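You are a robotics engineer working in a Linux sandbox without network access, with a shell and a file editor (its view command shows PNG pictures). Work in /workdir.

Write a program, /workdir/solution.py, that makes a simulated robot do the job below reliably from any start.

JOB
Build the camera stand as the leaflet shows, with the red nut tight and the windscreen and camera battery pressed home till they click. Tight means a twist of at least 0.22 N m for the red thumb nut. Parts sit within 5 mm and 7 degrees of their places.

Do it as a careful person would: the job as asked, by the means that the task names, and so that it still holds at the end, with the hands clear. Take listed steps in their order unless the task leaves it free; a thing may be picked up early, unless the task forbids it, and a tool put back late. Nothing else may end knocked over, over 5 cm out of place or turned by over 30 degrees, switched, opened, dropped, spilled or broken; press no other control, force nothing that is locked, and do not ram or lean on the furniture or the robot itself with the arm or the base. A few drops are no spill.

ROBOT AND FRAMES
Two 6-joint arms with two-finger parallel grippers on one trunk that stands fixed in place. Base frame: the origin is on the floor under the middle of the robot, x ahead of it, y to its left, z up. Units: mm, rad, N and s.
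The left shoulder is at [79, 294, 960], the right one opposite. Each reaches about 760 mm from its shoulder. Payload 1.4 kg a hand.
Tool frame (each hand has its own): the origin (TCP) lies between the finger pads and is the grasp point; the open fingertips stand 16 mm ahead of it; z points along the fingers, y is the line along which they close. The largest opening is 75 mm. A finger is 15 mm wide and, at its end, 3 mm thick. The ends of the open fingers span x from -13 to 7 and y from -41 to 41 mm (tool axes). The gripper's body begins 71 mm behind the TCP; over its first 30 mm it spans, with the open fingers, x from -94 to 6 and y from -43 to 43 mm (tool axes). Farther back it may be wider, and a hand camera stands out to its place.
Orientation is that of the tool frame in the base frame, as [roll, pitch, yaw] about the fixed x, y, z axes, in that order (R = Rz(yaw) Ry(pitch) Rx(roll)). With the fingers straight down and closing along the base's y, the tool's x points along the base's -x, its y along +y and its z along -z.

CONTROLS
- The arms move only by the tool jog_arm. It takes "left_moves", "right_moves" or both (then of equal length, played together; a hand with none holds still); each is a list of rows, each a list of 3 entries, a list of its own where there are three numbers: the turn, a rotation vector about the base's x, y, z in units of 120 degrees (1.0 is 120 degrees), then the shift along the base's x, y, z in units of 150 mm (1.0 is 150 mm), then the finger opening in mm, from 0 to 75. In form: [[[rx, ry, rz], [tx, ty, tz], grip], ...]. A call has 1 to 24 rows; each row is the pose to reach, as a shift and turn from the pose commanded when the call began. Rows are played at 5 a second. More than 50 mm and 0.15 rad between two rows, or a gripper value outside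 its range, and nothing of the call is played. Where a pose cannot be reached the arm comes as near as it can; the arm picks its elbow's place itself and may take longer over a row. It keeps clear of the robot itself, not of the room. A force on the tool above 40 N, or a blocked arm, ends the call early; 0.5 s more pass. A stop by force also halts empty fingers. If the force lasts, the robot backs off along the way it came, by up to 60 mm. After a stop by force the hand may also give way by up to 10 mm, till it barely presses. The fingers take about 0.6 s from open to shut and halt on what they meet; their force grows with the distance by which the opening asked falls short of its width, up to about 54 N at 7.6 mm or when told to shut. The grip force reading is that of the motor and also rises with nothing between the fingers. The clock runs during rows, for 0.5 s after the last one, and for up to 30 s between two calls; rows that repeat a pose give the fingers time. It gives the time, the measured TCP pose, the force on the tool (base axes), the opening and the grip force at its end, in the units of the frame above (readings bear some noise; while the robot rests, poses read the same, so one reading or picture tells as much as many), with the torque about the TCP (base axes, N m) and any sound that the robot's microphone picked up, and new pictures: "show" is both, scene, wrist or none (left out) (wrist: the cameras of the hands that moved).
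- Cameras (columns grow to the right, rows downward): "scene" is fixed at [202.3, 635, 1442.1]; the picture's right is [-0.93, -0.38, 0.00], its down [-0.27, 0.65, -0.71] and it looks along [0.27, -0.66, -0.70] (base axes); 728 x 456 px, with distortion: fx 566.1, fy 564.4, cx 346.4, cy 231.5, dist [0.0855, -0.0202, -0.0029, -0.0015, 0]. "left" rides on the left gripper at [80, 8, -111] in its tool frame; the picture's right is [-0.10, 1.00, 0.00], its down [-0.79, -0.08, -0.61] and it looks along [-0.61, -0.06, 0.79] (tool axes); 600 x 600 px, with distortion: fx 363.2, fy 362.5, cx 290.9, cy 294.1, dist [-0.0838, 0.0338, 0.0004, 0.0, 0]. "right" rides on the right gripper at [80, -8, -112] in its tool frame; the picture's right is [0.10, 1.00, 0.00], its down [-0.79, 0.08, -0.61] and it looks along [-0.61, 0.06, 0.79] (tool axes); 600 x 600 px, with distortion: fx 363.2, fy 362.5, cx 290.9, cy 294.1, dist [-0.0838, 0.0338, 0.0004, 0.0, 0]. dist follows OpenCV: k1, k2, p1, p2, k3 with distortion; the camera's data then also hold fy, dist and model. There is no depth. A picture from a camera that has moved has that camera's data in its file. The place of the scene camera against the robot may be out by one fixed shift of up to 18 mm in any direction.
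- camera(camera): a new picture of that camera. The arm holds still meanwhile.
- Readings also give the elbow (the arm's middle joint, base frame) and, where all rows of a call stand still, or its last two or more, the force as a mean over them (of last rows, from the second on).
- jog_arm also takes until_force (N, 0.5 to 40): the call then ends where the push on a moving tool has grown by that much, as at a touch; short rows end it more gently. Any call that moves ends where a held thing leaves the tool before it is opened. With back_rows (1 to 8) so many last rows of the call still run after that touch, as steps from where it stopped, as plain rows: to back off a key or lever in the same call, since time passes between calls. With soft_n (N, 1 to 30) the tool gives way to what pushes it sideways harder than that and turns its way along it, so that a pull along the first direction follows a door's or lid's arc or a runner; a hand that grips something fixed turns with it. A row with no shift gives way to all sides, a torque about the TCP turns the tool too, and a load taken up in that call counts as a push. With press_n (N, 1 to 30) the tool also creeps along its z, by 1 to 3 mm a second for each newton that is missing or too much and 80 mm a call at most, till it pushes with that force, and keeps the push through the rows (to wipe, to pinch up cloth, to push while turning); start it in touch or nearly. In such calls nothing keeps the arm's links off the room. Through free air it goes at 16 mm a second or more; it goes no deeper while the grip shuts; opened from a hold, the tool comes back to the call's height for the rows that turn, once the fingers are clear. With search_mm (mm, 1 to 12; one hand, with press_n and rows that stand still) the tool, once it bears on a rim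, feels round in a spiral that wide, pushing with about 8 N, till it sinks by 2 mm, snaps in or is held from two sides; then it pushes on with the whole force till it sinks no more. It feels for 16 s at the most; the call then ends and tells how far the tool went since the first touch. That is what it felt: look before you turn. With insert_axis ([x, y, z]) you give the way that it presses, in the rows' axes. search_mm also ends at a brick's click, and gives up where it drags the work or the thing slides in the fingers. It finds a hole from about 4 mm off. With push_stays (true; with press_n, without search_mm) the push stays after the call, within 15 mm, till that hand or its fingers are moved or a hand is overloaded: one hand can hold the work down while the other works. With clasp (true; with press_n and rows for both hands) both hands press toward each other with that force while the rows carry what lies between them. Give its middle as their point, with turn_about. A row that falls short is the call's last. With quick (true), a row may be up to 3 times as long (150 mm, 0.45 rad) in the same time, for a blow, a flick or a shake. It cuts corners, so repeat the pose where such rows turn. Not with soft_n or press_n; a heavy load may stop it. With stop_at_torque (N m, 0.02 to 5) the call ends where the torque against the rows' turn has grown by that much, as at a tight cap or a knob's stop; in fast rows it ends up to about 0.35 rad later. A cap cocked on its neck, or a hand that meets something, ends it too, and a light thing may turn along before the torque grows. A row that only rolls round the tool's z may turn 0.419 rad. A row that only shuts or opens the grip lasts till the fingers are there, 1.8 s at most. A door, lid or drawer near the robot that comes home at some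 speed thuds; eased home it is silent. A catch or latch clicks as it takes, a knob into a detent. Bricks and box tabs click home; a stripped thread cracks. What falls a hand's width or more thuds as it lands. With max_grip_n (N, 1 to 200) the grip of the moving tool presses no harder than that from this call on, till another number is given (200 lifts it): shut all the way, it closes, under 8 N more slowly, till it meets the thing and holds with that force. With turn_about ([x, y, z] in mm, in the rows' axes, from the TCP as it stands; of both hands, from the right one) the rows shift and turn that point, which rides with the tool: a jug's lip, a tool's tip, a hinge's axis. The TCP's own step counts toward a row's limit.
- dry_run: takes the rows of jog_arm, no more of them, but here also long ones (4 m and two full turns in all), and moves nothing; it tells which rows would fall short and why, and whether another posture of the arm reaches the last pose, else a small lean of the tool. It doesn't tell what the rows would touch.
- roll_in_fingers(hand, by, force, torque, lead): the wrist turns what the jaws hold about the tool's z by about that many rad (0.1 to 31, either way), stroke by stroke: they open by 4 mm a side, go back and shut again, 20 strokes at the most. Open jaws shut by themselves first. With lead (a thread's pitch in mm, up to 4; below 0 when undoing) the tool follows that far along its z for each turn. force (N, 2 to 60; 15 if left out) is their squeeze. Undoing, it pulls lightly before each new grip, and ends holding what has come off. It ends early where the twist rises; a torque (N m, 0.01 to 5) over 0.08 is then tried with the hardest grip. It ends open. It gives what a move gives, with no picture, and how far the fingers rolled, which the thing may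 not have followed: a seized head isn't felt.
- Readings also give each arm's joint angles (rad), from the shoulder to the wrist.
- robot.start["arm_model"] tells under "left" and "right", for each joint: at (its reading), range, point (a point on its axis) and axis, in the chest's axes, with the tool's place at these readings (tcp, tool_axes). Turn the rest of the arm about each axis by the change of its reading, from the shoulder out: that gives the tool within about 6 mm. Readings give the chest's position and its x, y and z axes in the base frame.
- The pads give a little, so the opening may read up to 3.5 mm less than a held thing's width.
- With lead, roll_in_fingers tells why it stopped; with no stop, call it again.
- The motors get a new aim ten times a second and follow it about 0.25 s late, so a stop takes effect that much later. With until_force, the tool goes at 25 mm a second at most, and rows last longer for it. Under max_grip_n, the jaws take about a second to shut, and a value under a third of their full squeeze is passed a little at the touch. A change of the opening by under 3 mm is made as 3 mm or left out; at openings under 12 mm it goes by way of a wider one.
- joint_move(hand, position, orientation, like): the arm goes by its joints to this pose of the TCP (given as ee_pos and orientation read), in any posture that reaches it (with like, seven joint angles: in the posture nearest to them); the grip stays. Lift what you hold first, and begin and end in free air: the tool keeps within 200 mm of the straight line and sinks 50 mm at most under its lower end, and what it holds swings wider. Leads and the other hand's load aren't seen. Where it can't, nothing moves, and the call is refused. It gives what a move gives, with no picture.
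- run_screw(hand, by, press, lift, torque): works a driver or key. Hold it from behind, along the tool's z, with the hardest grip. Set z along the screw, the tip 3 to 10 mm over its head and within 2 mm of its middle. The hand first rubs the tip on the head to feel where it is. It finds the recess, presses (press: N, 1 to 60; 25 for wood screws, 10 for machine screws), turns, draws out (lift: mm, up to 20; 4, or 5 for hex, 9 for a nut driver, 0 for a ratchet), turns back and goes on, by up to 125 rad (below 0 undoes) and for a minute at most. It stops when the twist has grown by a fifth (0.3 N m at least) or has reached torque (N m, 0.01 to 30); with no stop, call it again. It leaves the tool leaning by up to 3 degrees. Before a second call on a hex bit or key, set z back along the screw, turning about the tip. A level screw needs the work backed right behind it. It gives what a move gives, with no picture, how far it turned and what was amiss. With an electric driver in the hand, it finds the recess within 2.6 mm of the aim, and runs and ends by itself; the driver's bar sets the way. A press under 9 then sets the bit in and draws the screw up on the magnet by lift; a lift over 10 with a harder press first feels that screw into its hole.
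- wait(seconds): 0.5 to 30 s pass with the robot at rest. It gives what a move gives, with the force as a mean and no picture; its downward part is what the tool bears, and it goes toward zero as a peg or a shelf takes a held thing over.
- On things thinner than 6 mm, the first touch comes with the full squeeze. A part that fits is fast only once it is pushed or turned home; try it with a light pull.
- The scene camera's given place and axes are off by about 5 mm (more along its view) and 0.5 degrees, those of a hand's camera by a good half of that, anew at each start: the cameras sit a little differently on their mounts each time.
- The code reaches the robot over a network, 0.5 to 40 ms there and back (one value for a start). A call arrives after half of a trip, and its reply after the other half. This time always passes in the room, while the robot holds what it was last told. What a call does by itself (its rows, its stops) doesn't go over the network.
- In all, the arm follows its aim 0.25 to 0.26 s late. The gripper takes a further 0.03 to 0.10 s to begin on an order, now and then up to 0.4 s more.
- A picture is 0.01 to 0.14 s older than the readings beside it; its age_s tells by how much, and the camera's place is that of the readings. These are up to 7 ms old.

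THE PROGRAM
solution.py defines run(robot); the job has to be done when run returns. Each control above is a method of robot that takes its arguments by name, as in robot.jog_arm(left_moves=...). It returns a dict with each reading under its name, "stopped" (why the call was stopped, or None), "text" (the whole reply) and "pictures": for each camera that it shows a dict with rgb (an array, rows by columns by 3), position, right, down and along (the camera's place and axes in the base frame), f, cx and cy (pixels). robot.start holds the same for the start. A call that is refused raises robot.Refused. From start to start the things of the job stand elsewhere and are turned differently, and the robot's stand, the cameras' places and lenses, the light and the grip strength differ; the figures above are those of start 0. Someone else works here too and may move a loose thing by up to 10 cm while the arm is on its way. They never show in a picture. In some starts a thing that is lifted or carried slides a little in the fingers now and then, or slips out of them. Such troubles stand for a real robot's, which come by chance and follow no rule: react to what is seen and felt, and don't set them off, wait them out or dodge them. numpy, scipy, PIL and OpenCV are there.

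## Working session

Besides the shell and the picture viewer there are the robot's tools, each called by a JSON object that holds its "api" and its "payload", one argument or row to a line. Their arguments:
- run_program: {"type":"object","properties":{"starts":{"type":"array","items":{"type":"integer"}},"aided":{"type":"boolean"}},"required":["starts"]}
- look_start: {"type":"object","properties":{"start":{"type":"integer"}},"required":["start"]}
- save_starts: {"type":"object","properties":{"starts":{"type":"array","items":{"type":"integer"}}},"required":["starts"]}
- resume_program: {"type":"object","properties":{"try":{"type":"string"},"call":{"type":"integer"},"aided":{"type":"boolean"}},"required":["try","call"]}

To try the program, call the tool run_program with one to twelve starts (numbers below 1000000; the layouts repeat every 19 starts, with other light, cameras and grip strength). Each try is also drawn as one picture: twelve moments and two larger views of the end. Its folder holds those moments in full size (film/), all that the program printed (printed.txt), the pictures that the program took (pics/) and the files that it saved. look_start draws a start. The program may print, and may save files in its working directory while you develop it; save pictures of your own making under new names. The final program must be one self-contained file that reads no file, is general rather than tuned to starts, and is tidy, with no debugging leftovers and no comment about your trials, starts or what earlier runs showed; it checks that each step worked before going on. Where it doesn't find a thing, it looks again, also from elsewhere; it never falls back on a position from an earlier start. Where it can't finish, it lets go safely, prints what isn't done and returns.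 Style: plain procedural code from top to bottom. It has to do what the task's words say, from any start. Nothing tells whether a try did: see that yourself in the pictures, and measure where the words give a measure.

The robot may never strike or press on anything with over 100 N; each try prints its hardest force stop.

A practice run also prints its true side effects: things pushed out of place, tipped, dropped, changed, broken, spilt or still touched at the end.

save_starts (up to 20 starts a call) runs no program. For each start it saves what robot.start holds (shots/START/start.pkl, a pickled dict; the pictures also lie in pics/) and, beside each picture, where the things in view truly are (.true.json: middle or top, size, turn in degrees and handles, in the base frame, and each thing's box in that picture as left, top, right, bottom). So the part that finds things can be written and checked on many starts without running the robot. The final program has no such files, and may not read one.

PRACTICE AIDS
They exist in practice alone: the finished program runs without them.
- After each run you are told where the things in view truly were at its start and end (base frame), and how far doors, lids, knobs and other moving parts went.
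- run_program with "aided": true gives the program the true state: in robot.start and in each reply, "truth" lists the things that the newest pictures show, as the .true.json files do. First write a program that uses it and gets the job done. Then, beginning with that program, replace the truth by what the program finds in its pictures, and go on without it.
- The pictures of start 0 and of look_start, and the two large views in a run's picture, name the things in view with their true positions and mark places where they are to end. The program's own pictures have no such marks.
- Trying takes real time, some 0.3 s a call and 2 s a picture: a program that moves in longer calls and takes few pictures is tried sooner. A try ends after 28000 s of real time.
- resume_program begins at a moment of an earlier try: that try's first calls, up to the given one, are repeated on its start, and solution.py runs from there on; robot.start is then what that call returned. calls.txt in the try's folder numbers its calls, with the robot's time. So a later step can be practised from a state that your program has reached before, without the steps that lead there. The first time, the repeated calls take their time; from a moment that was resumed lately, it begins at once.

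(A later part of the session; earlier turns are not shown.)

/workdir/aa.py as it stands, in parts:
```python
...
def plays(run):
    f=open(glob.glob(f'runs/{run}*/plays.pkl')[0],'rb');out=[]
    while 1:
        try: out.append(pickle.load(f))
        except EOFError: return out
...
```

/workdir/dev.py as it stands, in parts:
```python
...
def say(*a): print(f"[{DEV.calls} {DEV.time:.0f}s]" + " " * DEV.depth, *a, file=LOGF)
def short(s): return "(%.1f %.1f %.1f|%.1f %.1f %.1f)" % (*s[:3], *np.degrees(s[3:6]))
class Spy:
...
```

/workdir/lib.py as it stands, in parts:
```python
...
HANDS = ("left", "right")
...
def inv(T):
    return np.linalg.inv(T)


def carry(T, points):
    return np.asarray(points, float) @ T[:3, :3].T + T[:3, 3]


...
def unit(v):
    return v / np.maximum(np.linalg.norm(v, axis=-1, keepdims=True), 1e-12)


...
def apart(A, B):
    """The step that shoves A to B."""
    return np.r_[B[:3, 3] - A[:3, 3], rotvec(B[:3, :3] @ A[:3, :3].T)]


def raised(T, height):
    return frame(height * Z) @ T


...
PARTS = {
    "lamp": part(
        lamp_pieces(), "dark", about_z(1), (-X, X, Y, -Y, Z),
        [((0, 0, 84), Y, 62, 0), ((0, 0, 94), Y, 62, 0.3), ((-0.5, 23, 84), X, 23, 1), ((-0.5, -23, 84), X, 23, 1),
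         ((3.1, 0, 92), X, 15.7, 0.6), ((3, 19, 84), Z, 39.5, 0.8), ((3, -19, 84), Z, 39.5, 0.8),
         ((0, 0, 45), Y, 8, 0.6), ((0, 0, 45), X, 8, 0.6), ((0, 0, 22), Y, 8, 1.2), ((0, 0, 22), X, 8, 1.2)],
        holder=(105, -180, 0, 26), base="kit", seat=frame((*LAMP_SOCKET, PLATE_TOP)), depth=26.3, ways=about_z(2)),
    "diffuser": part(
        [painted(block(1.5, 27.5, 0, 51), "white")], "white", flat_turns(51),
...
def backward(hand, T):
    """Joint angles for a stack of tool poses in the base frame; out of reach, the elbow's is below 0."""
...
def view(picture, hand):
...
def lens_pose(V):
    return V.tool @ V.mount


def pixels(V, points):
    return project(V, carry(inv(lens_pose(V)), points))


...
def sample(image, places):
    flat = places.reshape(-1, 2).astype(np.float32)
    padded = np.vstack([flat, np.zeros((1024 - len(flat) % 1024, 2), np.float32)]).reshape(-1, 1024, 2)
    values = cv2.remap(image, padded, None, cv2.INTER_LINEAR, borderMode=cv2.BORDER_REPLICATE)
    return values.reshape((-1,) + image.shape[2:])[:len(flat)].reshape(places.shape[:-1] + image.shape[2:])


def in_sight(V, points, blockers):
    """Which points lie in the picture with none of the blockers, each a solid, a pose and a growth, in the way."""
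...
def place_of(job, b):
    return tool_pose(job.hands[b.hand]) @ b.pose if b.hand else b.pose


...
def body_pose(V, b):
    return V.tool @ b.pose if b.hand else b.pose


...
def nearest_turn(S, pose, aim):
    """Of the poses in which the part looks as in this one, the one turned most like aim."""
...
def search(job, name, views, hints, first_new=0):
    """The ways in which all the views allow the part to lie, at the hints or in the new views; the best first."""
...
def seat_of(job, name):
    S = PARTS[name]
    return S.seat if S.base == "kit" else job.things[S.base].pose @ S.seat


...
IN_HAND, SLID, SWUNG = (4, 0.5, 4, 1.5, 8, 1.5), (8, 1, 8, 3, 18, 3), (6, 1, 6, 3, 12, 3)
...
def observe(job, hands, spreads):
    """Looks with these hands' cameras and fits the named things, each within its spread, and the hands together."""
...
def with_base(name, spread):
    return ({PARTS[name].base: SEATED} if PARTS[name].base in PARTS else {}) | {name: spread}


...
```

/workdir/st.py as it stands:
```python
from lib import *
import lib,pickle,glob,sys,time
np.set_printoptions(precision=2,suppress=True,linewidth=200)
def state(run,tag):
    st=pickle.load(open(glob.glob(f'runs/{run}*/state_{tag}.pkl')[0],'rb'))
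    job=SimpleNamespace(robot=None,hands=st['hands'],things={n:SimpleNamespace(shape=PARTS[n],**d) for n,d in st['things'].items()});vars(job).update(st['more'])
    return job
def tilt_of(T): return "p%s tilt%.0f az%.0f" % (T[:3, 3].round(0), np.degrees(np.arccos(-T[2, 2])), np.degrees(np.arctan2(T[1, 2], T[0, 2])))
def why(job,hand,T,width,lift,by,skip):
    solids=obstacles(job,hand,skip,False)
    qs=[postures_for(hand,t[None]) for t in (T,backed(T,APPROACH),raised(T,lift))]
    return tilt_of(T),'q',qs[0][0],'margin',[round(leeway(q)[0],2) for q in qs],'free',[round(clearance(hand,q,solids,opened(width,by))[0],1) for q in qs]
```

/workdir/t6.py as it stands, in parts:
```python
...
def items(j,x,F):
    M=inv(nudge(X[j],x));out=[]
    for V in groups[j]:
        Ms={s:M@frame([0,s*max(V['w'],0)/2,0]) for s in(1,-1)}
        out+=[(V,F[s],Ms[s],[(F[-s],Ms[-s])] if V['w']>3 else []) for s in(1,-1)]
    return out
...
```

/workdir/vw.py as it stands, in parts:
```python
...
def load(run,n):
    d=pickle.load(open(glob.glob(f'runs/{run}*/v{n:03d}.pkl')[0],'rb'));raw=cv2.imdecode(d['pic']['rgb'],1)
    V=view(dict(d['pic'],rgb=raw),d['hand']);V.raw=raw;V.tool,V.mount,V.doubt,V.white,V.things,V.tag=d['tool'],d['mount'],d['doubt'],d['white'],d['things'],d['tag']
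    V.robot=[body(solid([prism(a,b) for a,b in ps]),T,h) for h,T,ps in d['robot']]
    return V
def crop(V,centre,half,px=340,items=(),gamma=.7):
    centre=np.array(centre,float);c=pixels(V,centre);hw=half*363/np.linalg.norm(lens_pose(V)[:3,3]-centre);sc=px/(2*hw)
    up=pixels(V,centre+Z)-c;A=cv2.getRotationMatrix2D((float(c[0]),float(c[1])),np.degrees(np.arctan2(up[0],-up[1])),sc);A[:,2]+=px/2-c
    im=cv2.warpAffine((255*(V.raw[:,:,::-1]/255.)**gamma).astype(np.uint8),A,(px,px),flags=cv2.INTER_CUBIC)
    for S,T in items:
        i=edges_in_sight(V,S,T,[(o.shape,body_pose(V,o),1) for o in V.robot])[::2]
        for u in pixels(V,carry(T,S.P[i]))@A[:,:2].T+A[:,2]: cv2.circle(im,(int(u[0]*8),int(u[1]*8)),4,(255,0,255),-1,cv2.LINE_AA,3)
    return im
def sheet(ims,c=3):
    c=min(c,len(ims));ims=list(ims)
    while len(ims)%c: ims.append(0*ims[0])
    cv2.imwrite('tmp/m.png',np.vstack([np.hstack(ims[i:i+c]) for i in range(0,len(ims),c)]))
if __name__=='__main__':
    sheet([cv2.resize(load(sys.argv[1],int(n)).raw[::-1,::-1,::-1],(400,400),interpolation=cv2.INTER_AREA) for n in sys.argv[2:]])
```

```bash
cd /workdir && sed -n '/STATE diffuser/,$p' runs/058_start234/log.txt | cut -c1-190; cat > r234.py <<'EOF'
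from st import *
import vw,json
D='runs/057_start234/pics/'
def pic(n):
    f=glob.glob(D+'%03d_*.png'%n)[0];j=json.load(open(f[:-3]+'json'));j['rgb']=cv2.imread(f)[:,:,::-1].copy();return f.split('_')[-1][:-4],j
def nominal(h):
    j=json.load(open(D+f'000_{h}.json'));st=pickle.load(open('shots/6/start.pkl','rb')) if 0 else None
    return j
def setup():
    job=state('058','end');job.things['diffuser']=state('058','diffuser').things['diffuser']
    held=[vw.load('058',n) for n in range(1,40) if glob.glob('runs/058*/v%03d.pkl'%n)]
    V=[V for V in held if V.things.get('diffuser',(None,))[0]=='left'][0]
    b=job.things['diffuser'];b.hand,b.pose='left',V.things['diffuser'][1];h=job.hands['left'];h.load,h.held_width,h.width='diffuser',55,54
    job.hands['right'].width=75
    M={}
    pl=[]
    f=open(glob.glob('runs/058*/plays.pkl')[0],'rb')
    while 1:
        try: pl.append(pickle.load(f))
        except EOFError: break
    for side in HANDS:
        V=[V for V in held if V.hand==side][-1];M[side]=inv(state('058','end').hands[side].read)@V.given
    return job,M
class R:
    def camera(s,camera): return dict(pictures={camera:s.p[camera]})
def put(job,M,*ns):
    job.robot=R();job.robot.p={}
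    for n in ns:
        side,j=pic(n);job.robot.p[side]=j;h=job.hands[side];h.read=view(j,side).given@inv(M[side]);h.q=backward(side,h.read)[0]
def short(s): return "(%.1f %.1f %.1f|%.1f %.1f %.1f)" % (*s[:3], *np.degrees(s[3:6]))
if __name__=='__main__':
    job,M=setup();print(M['left'][:3,3],M['right'][:3,3]);ims=[]
    hands=[job.hands['left'],job.hands['right']]
    for n in (100,105,110,116,122,126,136):
        put(job,M,n,n+1);b=job.things['diffuser'];before=b.pose
        views,bodies=observe(job,hands,with_base('diffuser',IN_HAND))
        pose=place_of(job,b);goal=raised(nearest_turn(b.shape,seat_of(job,'diffuser'),pose),42)
        print(n,[round(V.share,2) for V in views],[(k,round(o.share,2),o.seen) for k,o in bodies.items()],'in hand',short(apart(before,b.pose)),'step',short(apart(pose,goal)))
        V=views[1];V.raw=pic(n+1)[1]['rgb'];ims.append(vw.crop(V,pose[:3,3]+[0,0,15],42,400,[(b.shape,views[0].tool@b.pose),(PARTS['lamp'],job.things['lamp'].pose)]))
    vw.sheet(ims,4)
EOF
python r234.py
```

```text
[60 157s] STATE diffuser 60
[60 157s] make_sure diffuser [262] [] calls 0 changed False
[62 170s] take diffuser left w55.0 slant[0. 0. 0.]0 p[  18.8 -254.9   50.3] tilt61 az-0 grasp [-11.    0.   50.3] [ 0.9  0.  -0.5]
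[65 176s] o021 l kit0.85 (-2.9 -2.6 -3.1|-0.1 0.3 -0.5) diffuser 0.94/87 (-0.0 -0.0 -0.0|-0.0 0.0 -0.2)
[70 183s] o022 l kit0.89 (-1.6 -0.5 -0.8|0.2 -0.1 -0.1) diffuser 0.89/122 (0.6 0.0 -0.5|0.1 -1.1 0.1)
[70 183s] put_in diffuser p[ 44.5  75.5 126.6] tilt53 az2
[74 192s] o024 l kit1.00 (0.0 -1.0 -0.3|-0.1 -0.1 -0.1) r kit0.89 (1.2 -1.8 -0.2|0.0 0.1 -0.1) lamp 0.95/757 (0.4 0.1 -0.0|0.0 -0.3 0.0) diffuser 0.94/209 (-1.6 -0.3 1.2|-0.9 3.1 -0.4)
[74 192s] misfit 42 (4.9 1.1 -15.9|0.0 -8.4 -1.5) F [-0.4 -0.   1.6]
[76 198s] home_in 2 (-0.6 0.1 -0.2|0.1 -0.2 0.2)
[78 198s] o026 l kit0.97 (0.6 -1.0 -0.6|-0.1 -0.1 -0.2) r kit0.89 (0.9 -1.3 -0.0|0.0 -0.0 -0.1) lamp 0.91/695 (-0.0 -0.1 -0.0|0.0 0.0 0.0) diffuser 0.96/176 (0.4 0.1 -0.5|0.2 -0.2 0.1)
[78 198s] misfit 42 (-1.1 0.5 0.8|0.1 -0.3 0.9) F [-2.8  0.7  1.9]
[79 201s] home_in 1 (0.3 -0.2 -0.6|-0.4 0.0 0.5)
[81 201s] o028 l kit0.96 (0.5 0.5 -0.4|0.0 -0.0 0.0) r kit0.90 (0.6 -0.8 -0.0|0.0 0.0 -0.0) lamp 0.94/742 (0.0 0.0 -0.0|0.0 -0.0 0.0) diffuser 0.95/176 (0.0 0.3 -0.1|0.8 0.0 0.4)
[81 201s] misfit 42 (-0.9 -0.3 -0.7|-0.2 -0.0 2.0) F [0.3 1.1 2.8]
[84 208s] sink 3 reached 9.3 (1.4 1.0 9.3|0.2 -0.1 -1.8) F [-0.1 -0.2  2.9]
[86 208s] o030 l kit0.91 (0.1 -0.5 0.0|-0.0 0.0 -0.0) r kit0.91 (0.6 -0.7 -0.0|0.0 -0.0 -0.1) lamp 0.95/606 (0.1 -0.0 0.0|0.0 -0.1 0.1) diffuser 1.00/54 (0.6 0.0 -0.3|0.0 -1.2 0.1)
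[86 208s] misfit 0 (-5.5 -0.8 -9.4|-0.7 7.8 2.0) F [-0.1 -0.2  2.9]
[86 208s] let_go F [-0.1 -0.2  2.9] slack (-0.3 -0.6 1.0|-0.2 -0.0 0.3)
[90 211s] o032 l kit0.91 (0.2 0.6 -0.9|0.1 0.1 0.1) r kit0.87 (0.4 -0.5 -0.1|0.0 0.0 -0.1) lamp 0.97/557 (0.0 0.0 0.0|0.0 -0.0 -0.1) diffuser 0.96/114 (0.5 0.0 -0.0|0.1 -0.7 0.0)
[90 211s] DONE diffuser offset 2.0 mm 1.3 deg
[90 211s] STATE end 90
[90 211s] END real 174 s
[  79.39    7.18 -110.34] [  80.71   -8.75 -111.3 ]
100 [np.float64(0.97), np.float64(0.88)] [('lamp', np.float64(0.94), 761), ('diffuser', np.float64(0.95), 206)] in hand (0.1 0.7 -3.5|0.9 8.1 1.5) step (4.4 0.1 -16.1|0.0 -8.8 0.6)
105 [np.float64(0.97), np.float64(0.9)] [('lamp', np.float64(0.92), 694), ('diffuser', np.float64(0.91), 204)] in hand (0.2 0.2 0.1|0.6 0.5 0.8) step (-0.7 0.5 0.9|-0.3 -1.1 1.1)
110 [np.float64(0.92), np.float64(0.89)] [('lamp', np.float64(0.9), 702), ('diffuser', np.float64(0.85), 205)] in hand (-0.1 -0.1 0.5|1.2 -0.5 0.3) step (-0.2 -0.2 -0.2|0.0 -0.7 0.8)
116 [np.float64(0.96), np.float64(0.89)] [('lamp', np.float64(0.94), 711), ('diffuser', np.float64(0.89), 205)] in hand (-0.7 -0.1 0.5|1.1 -0.5 0.0) step (0.2 0.9 -0.9|0.6 -7.0 1.6)
122 [np.float64(0.95), np.float64(0.89)] [('lamp', np.float64(0.93), 699), ('diffuser', np.float64(0.84), 205)] in hand (0.0 0.1 0.1|0.4 0.6 0.6) step (-0.0 -0.8 0.7|-0.2 -0.7 0.6)
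126 [np.float64(0.95), np.float64(0.88)] [('lamp', np.float64(0.92), 702), ('diffuser', np.float64(0.74), 209)] in hand (-0.2 -0.1 0.0|-1.2 -7.8 -1.7) step (1.4 0.4 -0.9|-0.1 -0.5 -2.0)
136 [np.float64(0.93), np.float64(0.89)] [('lamp', np.float64(0.95), 572), ('diffuser', np.float64(0.87), 134)] in hand (-0.7 0.1 1.1|-2.9 -0.2 -1.5) step (-0.8 -1.2 27.6|0.0 2.8 -8.0)
```

View /workdir/tmp/m.png

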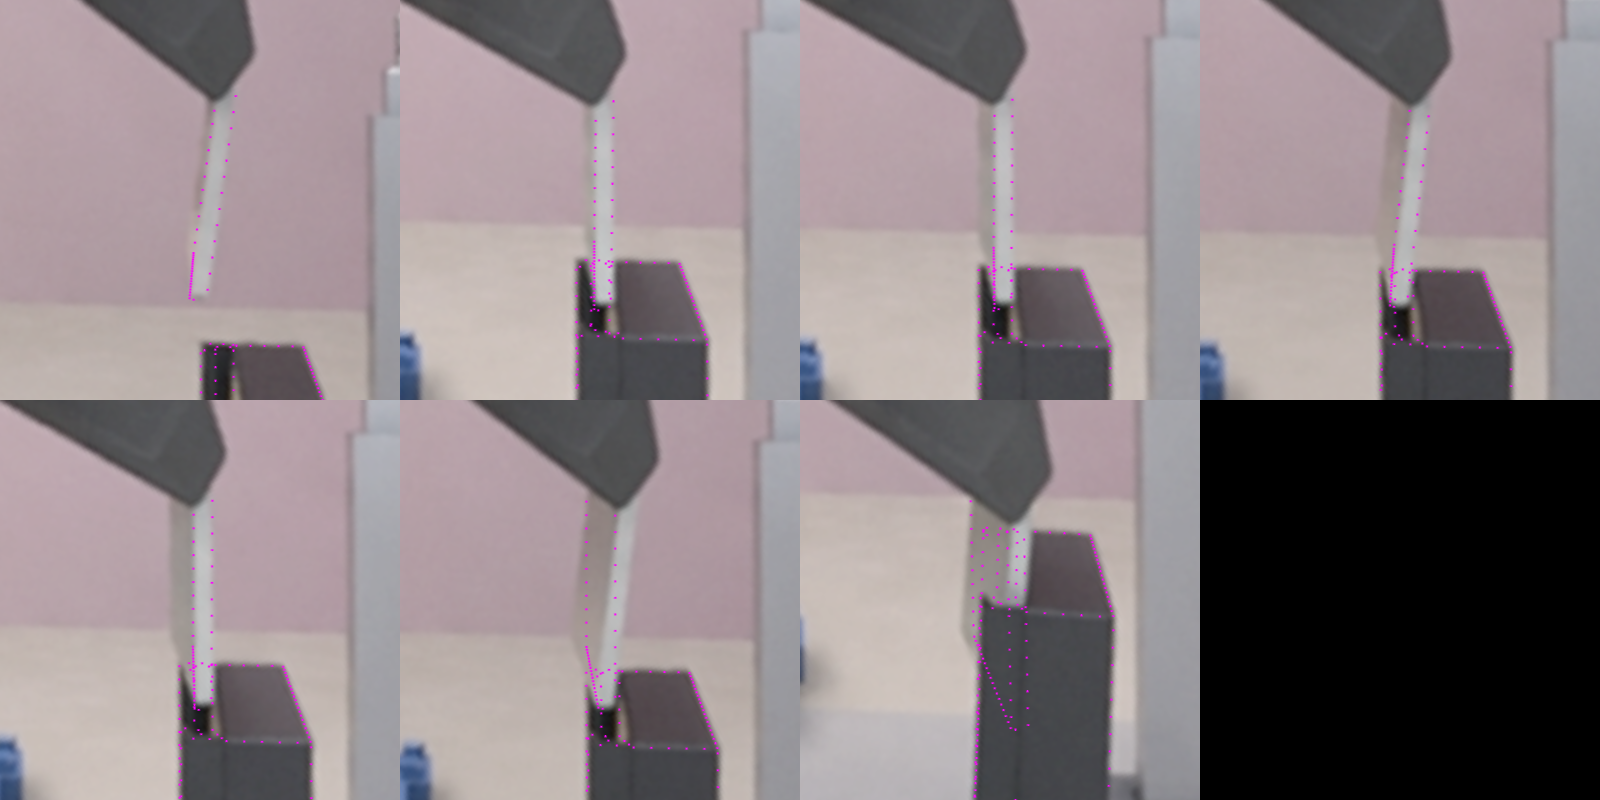

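```bash
cd /workdir && cat > k15.py <<'EOF'
from vw import *
import re,os
rows=[]
for d in sorted(glob.glob('runs/0[345][0-9]_*/log.txt')):
    run=d.split('/')[1]
    if not os.path.exists(d[:-7]+'v020.pkl') or int(run[:3])<37: continue
    t=open(d).read();m=re.search(r'put_in diffuser (.*?)\n(.*?)DONE diffuser',t,re.S)
    if not m: continue
    os_=re.findall(r' o(\d+) (.*)',m[2]);n=int(os_[0][0])
    if os_[0][1].count('kit')<2: print(run,'single');continue
    Vs=[load(run+'',n-1),load(run,n)];c=carry(Vs[0].things['lamp'][2],[-6.7,0,125])
    ang=[np.degrees(np.arcsin(unit(lens_pose(V)[:3,3]-c)[0])) for V in Vs]
    sh=[float(re.search(r'diffuser ([\d.]+)',o)[1]) for _,o in os_]
    rounds=m[2].split('sink')[0].count('misfit 42')
    went=np.array([[float(x) for x in re.search(r'diffuser [\d.]+/\d+ \((.*?)\)',o)[1].replace('|',' ').split()] for _,o in os_[1:rounds]]).reshape(-1,6)
    rows.append((round(ang[1]),round(ang[0]),run[9:],rounds,min(sh[:rounds]),sh[-1],went.sum(0)[[3,5]].round(1).tolist(),'shake'*('lean' in m[2]),m[2].count('sink'),m[2].count('TROUBLE')))
for r in sorted(rows): print(*r)
EOF
python k15.py | awk '{printf "%s%s", $0, (NR%2?"   |   ":"\n")}'
```

```text
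Traceback (most recent call last):
  File "/workdir/k15.py", line 13, in <module>
    sh=[float(re.search(r'diffuser ([\d.]+)',o)[1]) for _,o in os_]
              ~~~~~~~~~~~~~~~~~~~~~~~~~~~~~~~~~^^^
TypeError: 'NoneType' object is not subscriptable
```

```bash
cd /workdir && sed -i "s/os_=re.findall(r' o(\\\\d+) (.\*)',m\[2\]);/os_=re.findall(r' o(\\\\d+) (.*diffuser.*)',m[2]);/" k15.py && grep -n findall k15.py && python k15.py | awk '{printf "%s%s", $0, (NR%3?"  |  ":"\n")}'
```

```text
9:    os_=re.findall(r' o(\d+) (.*diffuser.*)',m[2]);n=int(os_[0][0])Traceback (most recent call last):
  File "/workdir/k15.py", line 16, in <module>
    rows.append((round(ang[1]),round(ang[0]),run[9:],rounds,min(sh[:rounds]),sh[-1],went.sum(0)[[3,5]].round(1).tolist(),'shake'*('lean' in m[2]),m[2].count('sink'),m[2].count('TROUBLE')))
                                                            ~~~^^^^^^^^^^^^^
ValueError: min() iterable argument is empty
```

```bash
cd /workdir && sed -i "s/min(sh\[:rounds\])/min(sh[:max(rounds,1)])/" k15.py && python k15.py | awk '{printf "%s%s", $0, (NR%3?"  |  ":"\n")}'
```

```text
-67 2 205 3 0.88 0.98 [0.2, 0.3] shake 2 0  |  -67 2 80 2 0.92 0.95 [0.0, 0.0] shake 2 0  |  -67 3 125 2 0.89 0.93 [-0.1, 0.0]  1 0
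-67 3 182 2 0.94 0.88 [0.0, 0.0]  1 0  |  -67 3 87 3 0.9 0.96 [0.1, -0.1] shake 2 0  |  -67 4 167 3 0.94 0.85 [0.0, -0.1] shake 4 1
-64 3 129 2 0.86 0.78 [-0.1, 0.0]  1 0  |  -64 4 220 2 0.88 0.91 [-0.1, 0.1]  1 0  |  -63 -1 145 2 0.96 0.97 [0.0, 0.0]  1 0
-63 1 136 2 0.86 0.95 [0.1, -0.1]  1 0  |  -63 1 144 2 0.81 0.91 [0.0, 0.0]  1 0  |  -63 1 186 2 0.75 0.91 [0.0, 0.0]  1 0
-63 1 193 2 0.92 0.98 [0.0, 0.0] shake 1 0  |  -63 1 194 3 0.88 0.89 [-0.1, 0.1] shake 2 0  |  -63 1 213 2 0.87 0.96 [0.0, 0.0]  1 0
-63 1 68 4 0.91 0.99 [0.0, 0.0]  1 0  |  -63 1 88 3 0.82 0.9 [-0.1, -0.6]  1 0  |  -63 2 118 3 0.86 0.85 [0.0, 0.0]  1 0
-63 2 137 4 0.88 0.89 [0.0, 0.1]  1 0  |  -63 2 148 2 0.85 0.98 [-0.1, 0.3]  1 0  |  -63 2 174 2 0.89 0.85 [0.0, 0.0]  1 0
-63 2 175 3 0.81 0.82 [0.0, 0.0] shake 2 0  |  -63 2 201 2 0.87 0.94 [0.0, 0.0]  1 0  |  -63 2 202 3 0.9 0.77 [0.0, -0.1] shake 2 1
-63 2 221 3 0.9 0.94 [0.0, 0.4]  1 0  |  -63 2 224 3 0.87 0.96 [0.0, -0.2]  1 0  |  -63 2 69 2 0.9 0.99 [0.0, -0.1]  1 0
-63 2 72 2 0.86 0.92 [-0.1, 0.1]  1 0  |  -63 2 91 2 0.88 0.84 [0.0, 0.0]  1 0  |  -63 2 98 2 0.86 0.96 [0.0, 0.1]  1 0
-63 3 183 3 0.94 0.94 [0.1, -0.2] shake 3 0  |  -63 3 99 2 0.87 0.85 [0.0, 0.0] shake 1 0  |  -63 4 117 2 0.89 0.97 [0.1, -0.1]  1 0
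-63 4 212 2 0.87 0.9 [0.1, 0.0]  1 0  |  -62 3 126 2 0.9 0.89 [0.0, 0.0] shake 3 0  |  -14 -73 190 3 0.89 0.97 [-0.3, -0.2]  1 0
-14 -71 86 3 0.83 0.97 [0.1, 0.1]  1 0  |  -14 -71 96 2 0.87 0.97 [0.1, -0.2]  1 0  |  -14 -70 67 3 0.91 0.98 [-0.1, 0.0]  1 0
-1 -88 204 3 0.9 1.0 [0.2, 0.1]  1 0  |  -1 -75 217 2 0.91 0.99 [0.0, 0.1]  1 0  |  -1 -72 139 2 0.9 0.98 [0.2, -0.1]  1 0
-1 -72 147 3 0.93 0.93 [0.6, 0.2]  1 0  |  -1 -72 189 3 0.86 0.99 [0.4, -0.4]  1 0  |  -1 -71 151 3 0.87 0.96 [-0.5, -0.1]  1 0
-1 -71 198 2 0.93 0.99 [0.2, 0.0]  1 0  |  -1 -71 84 3 0.92 0.98 [0.4, 0.1]  1 0  |  -1 -70 121 3 0.89 0.99 [0.5, 0.3]  1 0
-1 -70 132 3 0.83 0.91 [-0.1, -0.2]  1 0  |  -1 -70 152 3 0.88 0.93 [-0.2, 0.0]  1 0  |  -1 -70 166 2 0.94 1.0 [0.2, 0.1]  1 0
-1 -70 181 3 0.92 0.92 [0.5, 0.5] shake 1 0  |  -1 -70 208 3 0.87 0.94 [-0.2, 0.0]  1 0  |  -1 -70 65 3 0.88 1.0 [0.5, 0.4]  1 0
-1 -69 135 2 0.94 0.99 [-0.1, -0.1]  1 0  |  -1 -69 170 3 0.73 0.95 [-0.3, -0.1] shake 1 0  |  -1 -68 177 3 0.82 0.95 [0.0, 0.2]  1 0
-1 -68 178 2 0.93 0.99 [-0.2, 0.2]  1 0  |  -1 -67 180 2 0.96 0.88 [0.4, 0.2]  1 0  |  -1 -66 66 2 0.92 0.8 [0.0, 0.0]  1 0
-1 -65 119 3 0.95 0.77 [-0.5, -0.2] shake 1 0  |  -1 -65 138 3 0.88 0.9 [-0.2, 0.0]  1 0  |  -1 -63 195 3 0.87 0.79 [-0.3, -0.3] shake 2 1
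-1 -63 92 3 0.97 0.67 [-0.6, -0.3]  1 0  |  -1 -61 149 2 0.82 0.78 [0.1, 0.1] shake 1 0  |  -1 -60 73 2 0.98 0.77 [0.5, 0.3]  1 0
-1 -59 93 2 0.95 0.85 [-0.3, -0.2]  1 0  |  -1 -58 206 3 0.81 0.99 [-0.7, -0.5]  1 0  |  -1 -57 150 2 0.82 0.91 [-0.2, -0.2]  1 0
-1 -56 176 2 0.87 0.89 [0.0, 0.0]  1 0  |  0 -87 223 3 0.88 0.99 [-0.2, -0.2]  1 0  |  0 -75 134 2 0.75 0.97 [0.1, 0.0]  1 0
0 -75 95 2 0.76 0.97 [0.0, -0.2]  1 0  |  0 -73 200 2 0.92 0.98 [-0.3, 0.0]  1 0  |  0 -72 114 3 0.88 0.99 [-0.1, 0.0]  1 0
0 -72 197 2 0.9 0.99 [0.0, 0.1]  1 0  |  0 -72 209 3 0.83 0.96 [0.1, -0.2]  1 0  |  0 -72 211 2 0.86 0.99 [0.0, 0.0]  1 0
0 -71 115 3 0.93 0.98 [0.1, 0.0]  1 0  |  0 -71 128 6 0.71 0.99 [0.3, 0.5]  1 0  |  0 -71 133 3 0.82 0.97 [-1.6, -0.8]  1 0
0 -71 141 3 0.86 0.97 [0.1, 0.0]  1 0  |  0 -71 143 4 0.86 0.96 [0.5, 1.0]  1 0  |  0 -71 219 3 0.82 0.95 [-1.4, -0.6]  1 0
0 -70 113 0 0.98 0.99 [0.0, 0.0] shake 2 1  |  0 -70 124 2 0.93 0.96 [0.0, 0.1]  1 0  |  0 -70 153 2 0.87 0.96 [0.0, -0.2]  1 0
0 -70 171 2 0.91 0.98 [-0.1, 0.1]  1 0  |  0 -70 179 2 0.87 0.98 [-0.2, 0.1]  1 0  |  0 -70 196 3 0.88 0.99 [1.1, 0.3]  1 0
0 -70 215 3 0.84 0.98 [0.1, 0.3]  1 0  |  0 -70 234 3 0.94 0.96 [1.0, 0.5]  1 0  |  0 -70 64 2 0.81 0.99 [0.8, 0.6]  1 0
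0 -70 71 2 0.97 0.97 [0.1, 0.1]  1 0  |  0 -70 86 3 0.9 0.95 [0.0, 0.0]  1 0  |  0 -69 116 3 0.9 0.97 [0.0, 0.2]  1 0
0 -69 173 2 0.93 0.97 [-0.2, 0.2]  1 0  |  0 -69 185 2 0.97 0.96 [0.0, 0.1]  1 0  |  0 -69 191 3 0.9 0.97 [-0.2, -0.2]  1 0
0 -69 210 2 0.85 0.97 [0.1, 0.0]  1 0  |  0 -69 70 2 0.85 0.97 [-0.4, -0.2]  1 0  |  0 -68 120 2 0.91 0.99 [0.1, -0.2]  1 0
0 -68 122 2 0.85 0.98 [-0.1, 0.1]  1 0  |  0 -68 140 2 0.84 0.98 [1.3, 1.0]  1 0  |  0 -68 63 2 0.92 0.99 [0.4, 0.4]  1 0
0 -67 172 3 0.74 0.96 [-0.5, -0.2]  1 0  |  0 -67 192 2 0.94 0.97 [0.1, 0.0]  1 0  |  0 -67 216 3 0.88 0.93 [-0.1, -0.1]  1 0
0 -64 187 2 0.98 0.77 [-0.2, -0.1]  1 0  |  0 -64 214 3 0.96 0.81 [-0.2, 0.0]  1 0  |  0 -64 225 2 0.99 0.84 [-0.3, -0.2]  1 0
0 -63 127 2 0.91 0.93 [0.0, 0.0] shake 1 0  |  0 -63 184 2 0.91 0.89 [0.0, 0.0]  1 0  |  0 -63 62 3 0.86 0.87 [0.0, 0.0]  1 2
0 -63 89 3 0.94 0.82 [-0.2, -0.1]  1 0  |  0 -62 203 2 0.95 0.82 [0.0, 0.0]  1 0  |  0 -61 112 3 0.92 0.82 [-0.4, -0.3]  1 0
0 -61 169 3 0.95 0.88 [-0.3, -0.1]  1 0  |  0 -61 207 2 0.95 0.8 [-0.9, -0.6]  1 0  |  0 -60 168 2 0.92 0.84 [-0.2, -0.1]  1 0
0 -59 130 3 0.86 0.84 [0.4, 0.3]  1 0  |  0 -59 131 2 0.93 0.9 [0.0, 0.0]  1 0  |  0 -59 146 3 0.98 0.79 [0.0, 0.0]  1 0
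0 -59 188 3 0.95 0.83 [0.1, 0.0]  1 0  |  0 -58 222 2 0.96 0.86 [-0.1, -0.1]  1 0  |  13 -65 218 3 0.9 0.82 [-0.1, 0.0]  1 0
13 -64 123 2 0.93 0.72 [0.0, 0.0]  1 0  |  13 -63 199 2 0.84 0.87 [0.0, 0.0]  1 0  |  14 -62 142 2 0.83 0.85 [0.0, 0.0]  1 0
```

```bash
cd /workdir && cat > k16.py <<'EOF'
from vw import *
import re,os,collections
R=collections.defaultdict(list);bare=[];cov=[]
WIN=np.array([[-6,y,z] for y in np.arange(-20,20.1,1) for z in np.arange(72,98.1,1)])
def stat(V):
    T=V.things['lamp'][2];P=carry(T,WIN);f=-unit(lens_pose(V)[:3,3]-P.mean(0))@T[:3,0]
    ok=in_sight(V,P,[(b.shape,body_pose(V,b),2) for b in V.robot]+[(PARTS['lamp'],T,0)]+[(PARTS[n].__class__ and PARTS[n],t[2],1) for n,t in V.things.items() if n not in('lamp','diffuser')])
    if ok.mean()<.3 or f<.3: return None
    r,g,b=np.log(sample(V.rgb,pixels(V,P[ok]))+4).T
    return round(f,2),round(ok.mean(),2),round(float(np.std(r-b)),3),round(float(np.linalg.norm(lens_pose(V)[:3,3]-P.mean(0))))
for d in sorted(glob.glob('runs/0[345][0-9]_*/log.txt')):
    run=d.split('/')[1]
    if not os.path.exists(d[:-7]+'v020.pkl') or int(run[:3])<37: continue
    t=open(d).read();name=None
    for l in t.split('\n'):
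        if 'put_in' in l and 'TROUBLE' not in l: name=l.split()[3]
        m=re.search(r'misfit 0 \((.*?)\)',l)
        if m: R[name].append([float(x) for x in m[1].replace('|',' ').split()]+[int(run[9:])])
    m=re.search(r'put_in diffuser (.*?)\n(.*?)DONE diffuser',t,re.S)
    if not m: continue
    os_=re.findall(r' o(\d+) (.*diffuser.*)',m[2])
    for out,(n,o) in ((bare,os_[0]),(cov,os_[-1])):
        s=[stat(load(run,int(n)-k)) for k in range(o.count('kit'))];s=[x for x in s if x]
        out.append((max(s) if s else (0,0,-1,0))+(run,))
for n,r in R.items():
    r=np.array(r);k=np.argsort(-np.abs(r[:,5]))[:5];print(n,len(r),'yaw top',[(r[i,5],int(r[i,6])) for i in k])
for tag,o in(('bare',bare),('covered',cov)):
    o=sorted(o,key=lambda x:x[2]);print(tag,len(o),o[:5],o[-5:],'min facing',min(x[0] for x in o))
EOF
python k16.py | sed 's/np.float64//g'
```

```text
lamp 140 yaw top [((-1.1), 86), ((1.1), 132), ((1.0), 122), ((-1.0), 202), ((1.0), 192)]
diffuser 134 yaw top [((-5.4), 90), ((4.0), 195), ((-3.5), 181), ((-3.1), 80), ((-2.5), 151)]
microphone 133 yaw top [((-0.0), 62), ((-0.0), 63), ((0.0), 64), ((-0.0), 65), ((-0.0), 66)]
windscreen 124 yaw top [((-0.0), 62), ((-0.0), 63), ((-0.0), 64), ((-0.0), 65), ((-0.0), 66)]
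post 127 yaw top [((-8.3), 197), ((6.4), 146), ((5.4), 197), ((5.1), 71), ((5.0), 98)]
arm 126 yaw top [((-3.3), 199), ((2.2), 124), ((1.7), 92), ((-1.4), 138), ((1.4), 150)]
nut 124 yaw top [((-0.0), 62), ((-0.0), 63), ((-0.0), 64), ((-0.0), 65), ((-0.0), 66)]
camera 127 yaw top [((2.0), 66), ((1.9), 206), ((1.8), 183), ((-1.7), 200), ((-1.6), 190)]
battery 18 yaw top [((-3.0), 132), ((2.4), 174), ((2.2), 205), ((-1.7), 201), ((-1.6), 86)]
bare 129 [((0.89), (1.0), 0.091, 358, '042_start87'), ((0.85), (1.0), 0.102, 357, '055_start212'), ((0.84), (1.0), 0.113, 355, '037_start72'), ((0.84), (1.0), 0.115, 358, '051_start174'), ((0.84), (1.0), 0.116, 354, '053_start183')] [((0.76), (1.0), 0.51, 180, '055_start207'), ((0.85), (1.0), 0.51, 174, '056_start219'), ((0.86), (1.0), 0.516, 169, '055_start209'), ((0.86), (1.0), 0.536, 176, '054_start197'), ((0.84), (1.0), 0.582, 165, '037_start70')] min facing 0.72
covered 129 [((0.87), (1.0), 0.003, 357, '055_start205'), ((0.85), (1.0), 0.004, 358, '037_start68'), ((0.97), (1.0), 0.004, 195, '046_start124'), ((0.83), (1.0), 0.004, 244, '049_start144'), ((0.97), (1.0), 0.004, 200, '051_start171')] [((0.85), (1.0), 0.025, 356, '049_start145'), ((0.96), (1.0), 0.026, 196, '055_start210'), ((0.98), (1.0), 0.028, 198, '044_start95'), ((0.96), (1.0), 0.043, 195, '054_start197'), ((0.87), (1.0), 0.048, 355, '046_start125')] min facing 0.83
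```

```bash
cd /workdir && python - <<'EOF'
s=open('k16.py').read()
s=s.replace("r,g,b=np.log(sample(V.rgb,pixels(V,P[ok]))+4).T","r,g,b=np.log((sample(V.rgb,pixels(V,P[ok]))+4)/(V.white+4)).T")
s=s.replace("round(float(np.std(r-b)),3),","round(float(np.quantile(np.minimum(r,g)-b,.85)),3),")
s=s[:s.index("for n,r in R.items()")]+s[s.index("for tag,o in"):]
open('k17.py','w').write(s)
EOF
python k17.py | sed 's/np.float64//g'; grep -n "def inspect" -A14 src/k_fitting.py | head -5; sed -n '/put_in diffuser/,/DONE diffuser/p' runs/039_start90/log.txt runs/04*_start90/log.txt 2>/dev/null | cut -c1-200 | grep -E "misfit|TROUBLE|DONE|sink"
```

```text
bare 129 [((0.84), (1.0), 0.057, 173, '045_start113'), ((0.89), (1.0), 0.312, 358, '042_start87'), ((0.85), (1.0), 0.38, 357, '055_start213'), ((0.84), (1.0), 0.391, 358, '051_start174'), ((0.85), (1.0), 0.391, 355, '055_start202')] [((0.84), (1.0), 1.078, 174, '055_start208'), ((0.86), (1.0), 1.081, 176, '054_start197'), ((0.73), (1.0), 1.083, 187, '051_start176'), ((0.76), (1.0), 1.151, 180, '055_start207'), ((0.84), (1.0), 1.195, 165, '037_start70')] min facing 0.72
covered 129 [((0.83), (1.0), -0.025, 294, '043_start91'), ((0.97), (1.0), -0.011, 190, '037_start65'), ((0.97), (1.0), -0.001, 190, '046_start115'), ((0.85), (1.0), -0.001, 358, '055_start213'), ((0.96), (1.0), 0.015, 195, '053_start179')] [((0.95), (1.0), 0.127, 191, '056_start219'), ((0.86), (1.0), 0.134, 200, '037_start73'), ((0.85), (1.0), 0.143, 356, '049_start145'), ((0.96), (1.0), 0.19, 195, '054_start197'), ((0.83), (1.0), 0.193, 247, '054_start194')] min facing 0.83
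116:def inspect(job, hands, name):
117-    """Sees where a part that was let go has come to rest and which way it faces, if need be from elsewhere."""
118-    b, S = job.things[name], PARTS[name]
119-    views, bodies = observe(job, hands, with_base(name, SETTLING))
120-    if not bodies[name].good or S.clicks and not clicked(job) and bodies[name].share < 0.78:
[90 206s] misfit 42 (1.8 0.5 -15.6|0.7 -4.1 2.3) F [-1.1 -0.1  1.2]
[94 212s] misfit 42 (-0.8 0.2 -0.1|0.6 0.0 2.3) F [ 0.3 -0.1  1.9]
[97 215s] misfit 42 (-0.9 -0.1 -0.0|0.4 4.2 2.1) F [-0.8  0.2  1.5]
[100 218s] misfit 42 (3.0 0.0 -1.5|-0.2 -8.2 -0.7) F [-1.3  0.9  1.7]
[111 239s] sink 11 reached 4.8 (-0.6 3.0 6.5|0.6 9.5 1.5) F [-5.1  3.2 -0.1]
[113 239s] misfit 0 (2.4 -4.3 -4.1|-1.2 -3.2 -5.4) F [-5.1  3.2 -0.1]
[117 242s] TROUBLE mount:2481 mount:2337 Trouble('the diffuser does not sit in its place')
[142 332s] TROUBLE mount:2481 mount:2330 bring_home:2252 regrasp:1986 hand_over:1951 take:1832 Trouble('the left hand met something on its way to the diffuser')
[181 461s] misfit 42 (2.3 0.1 -11.7|-0.5 -2.6 0.5) F [ 5.3 -2.   0.1]
[186 469s] misfit 42 (-0.1 -0.4 -1.1|-0.9 -0.5 -0.6) F [-1.3 -0.4  1.4]
[190 477s] sink 4 reached 10.3 (0.3 0.2 10.4|0.9 0.6 0.6) F [ 0.6 -0.6  2. ]
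[192 477s] misfit 0 (-7.1 0.7 -5.2|0.1 -10.5 0.6) F [ 0.6 -0.6  2. ]
[204 510s] TROUBLE mount:2481 mount:2337 Trouble('the diffuser does not sit in its place')
[222 553s] misfit 42 (-0.5 1.6 -14.8|0.6 -1.2 -1.0) F [-1.   0.7  1.9]
[227 562s] misfit 42 (1.8 0.0 -0.2|-0.0 -2.4 -1.3) F [-1.2 -0.8  2.8]
[230 565s] misfit 42 (-0.1 -0.2 0.3|-0.2 -0.1 0.9) F [-1.6  0.5  2.1]
[233 572s] sink 3 reached 12.6 (0.2 0.2 12.6|0.3 0.2 -0.9) F [-2.8  0.4  2.9]
[235 572s] misfit 0 (-4.0 0.4 -12.0|0.3 6.0 0.8) F [-2.8  0.4  2.9]
[244 596s] TROUBLE mount:2481 mount:2337 Trouble('the diffuser does not sit in its place')
[274 677s] misfit 42 (-0.8 6.9 -16.2|-0.1 0.4 -0.1) F [-0.4 -0.3  1.9]
[279 686s] misfit 42 (0.2 0.3 -1.2|-0.1 0.2 0.0) F [-11.7  -7.8   0.8]
[282 693s] sink 3 reached 12.1 (-0.8 -0.3 12.0|0.1 -0.2 -0.0) F [-6.6 -4.5  1.5]
[284 693s] misfit 0 (0.4 -0.0 -12.0|0.6 -0.2 0.2) F [-6.6 -4.5  1.5]
[317 899s] TROUBLE mount:2481 mount:2330 bring_home:2251 put_in:2136 inspect:2109 hunt:1448 Trouble('the diffuser is not to be found')
[347 1098s] TROUBLE mount:2481 mount:2325 recover:2318 hunt:1448 Trouble('the diffuser is not to be found')
[377 1320s] TROUBLE mount:2481 mount:2325 recover:2318 hunt:1448 Trouble('the diffuser is not to be found')
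[377 1320s] TROUBLE build:2346 Trouble('giving up on the diffuser')
```

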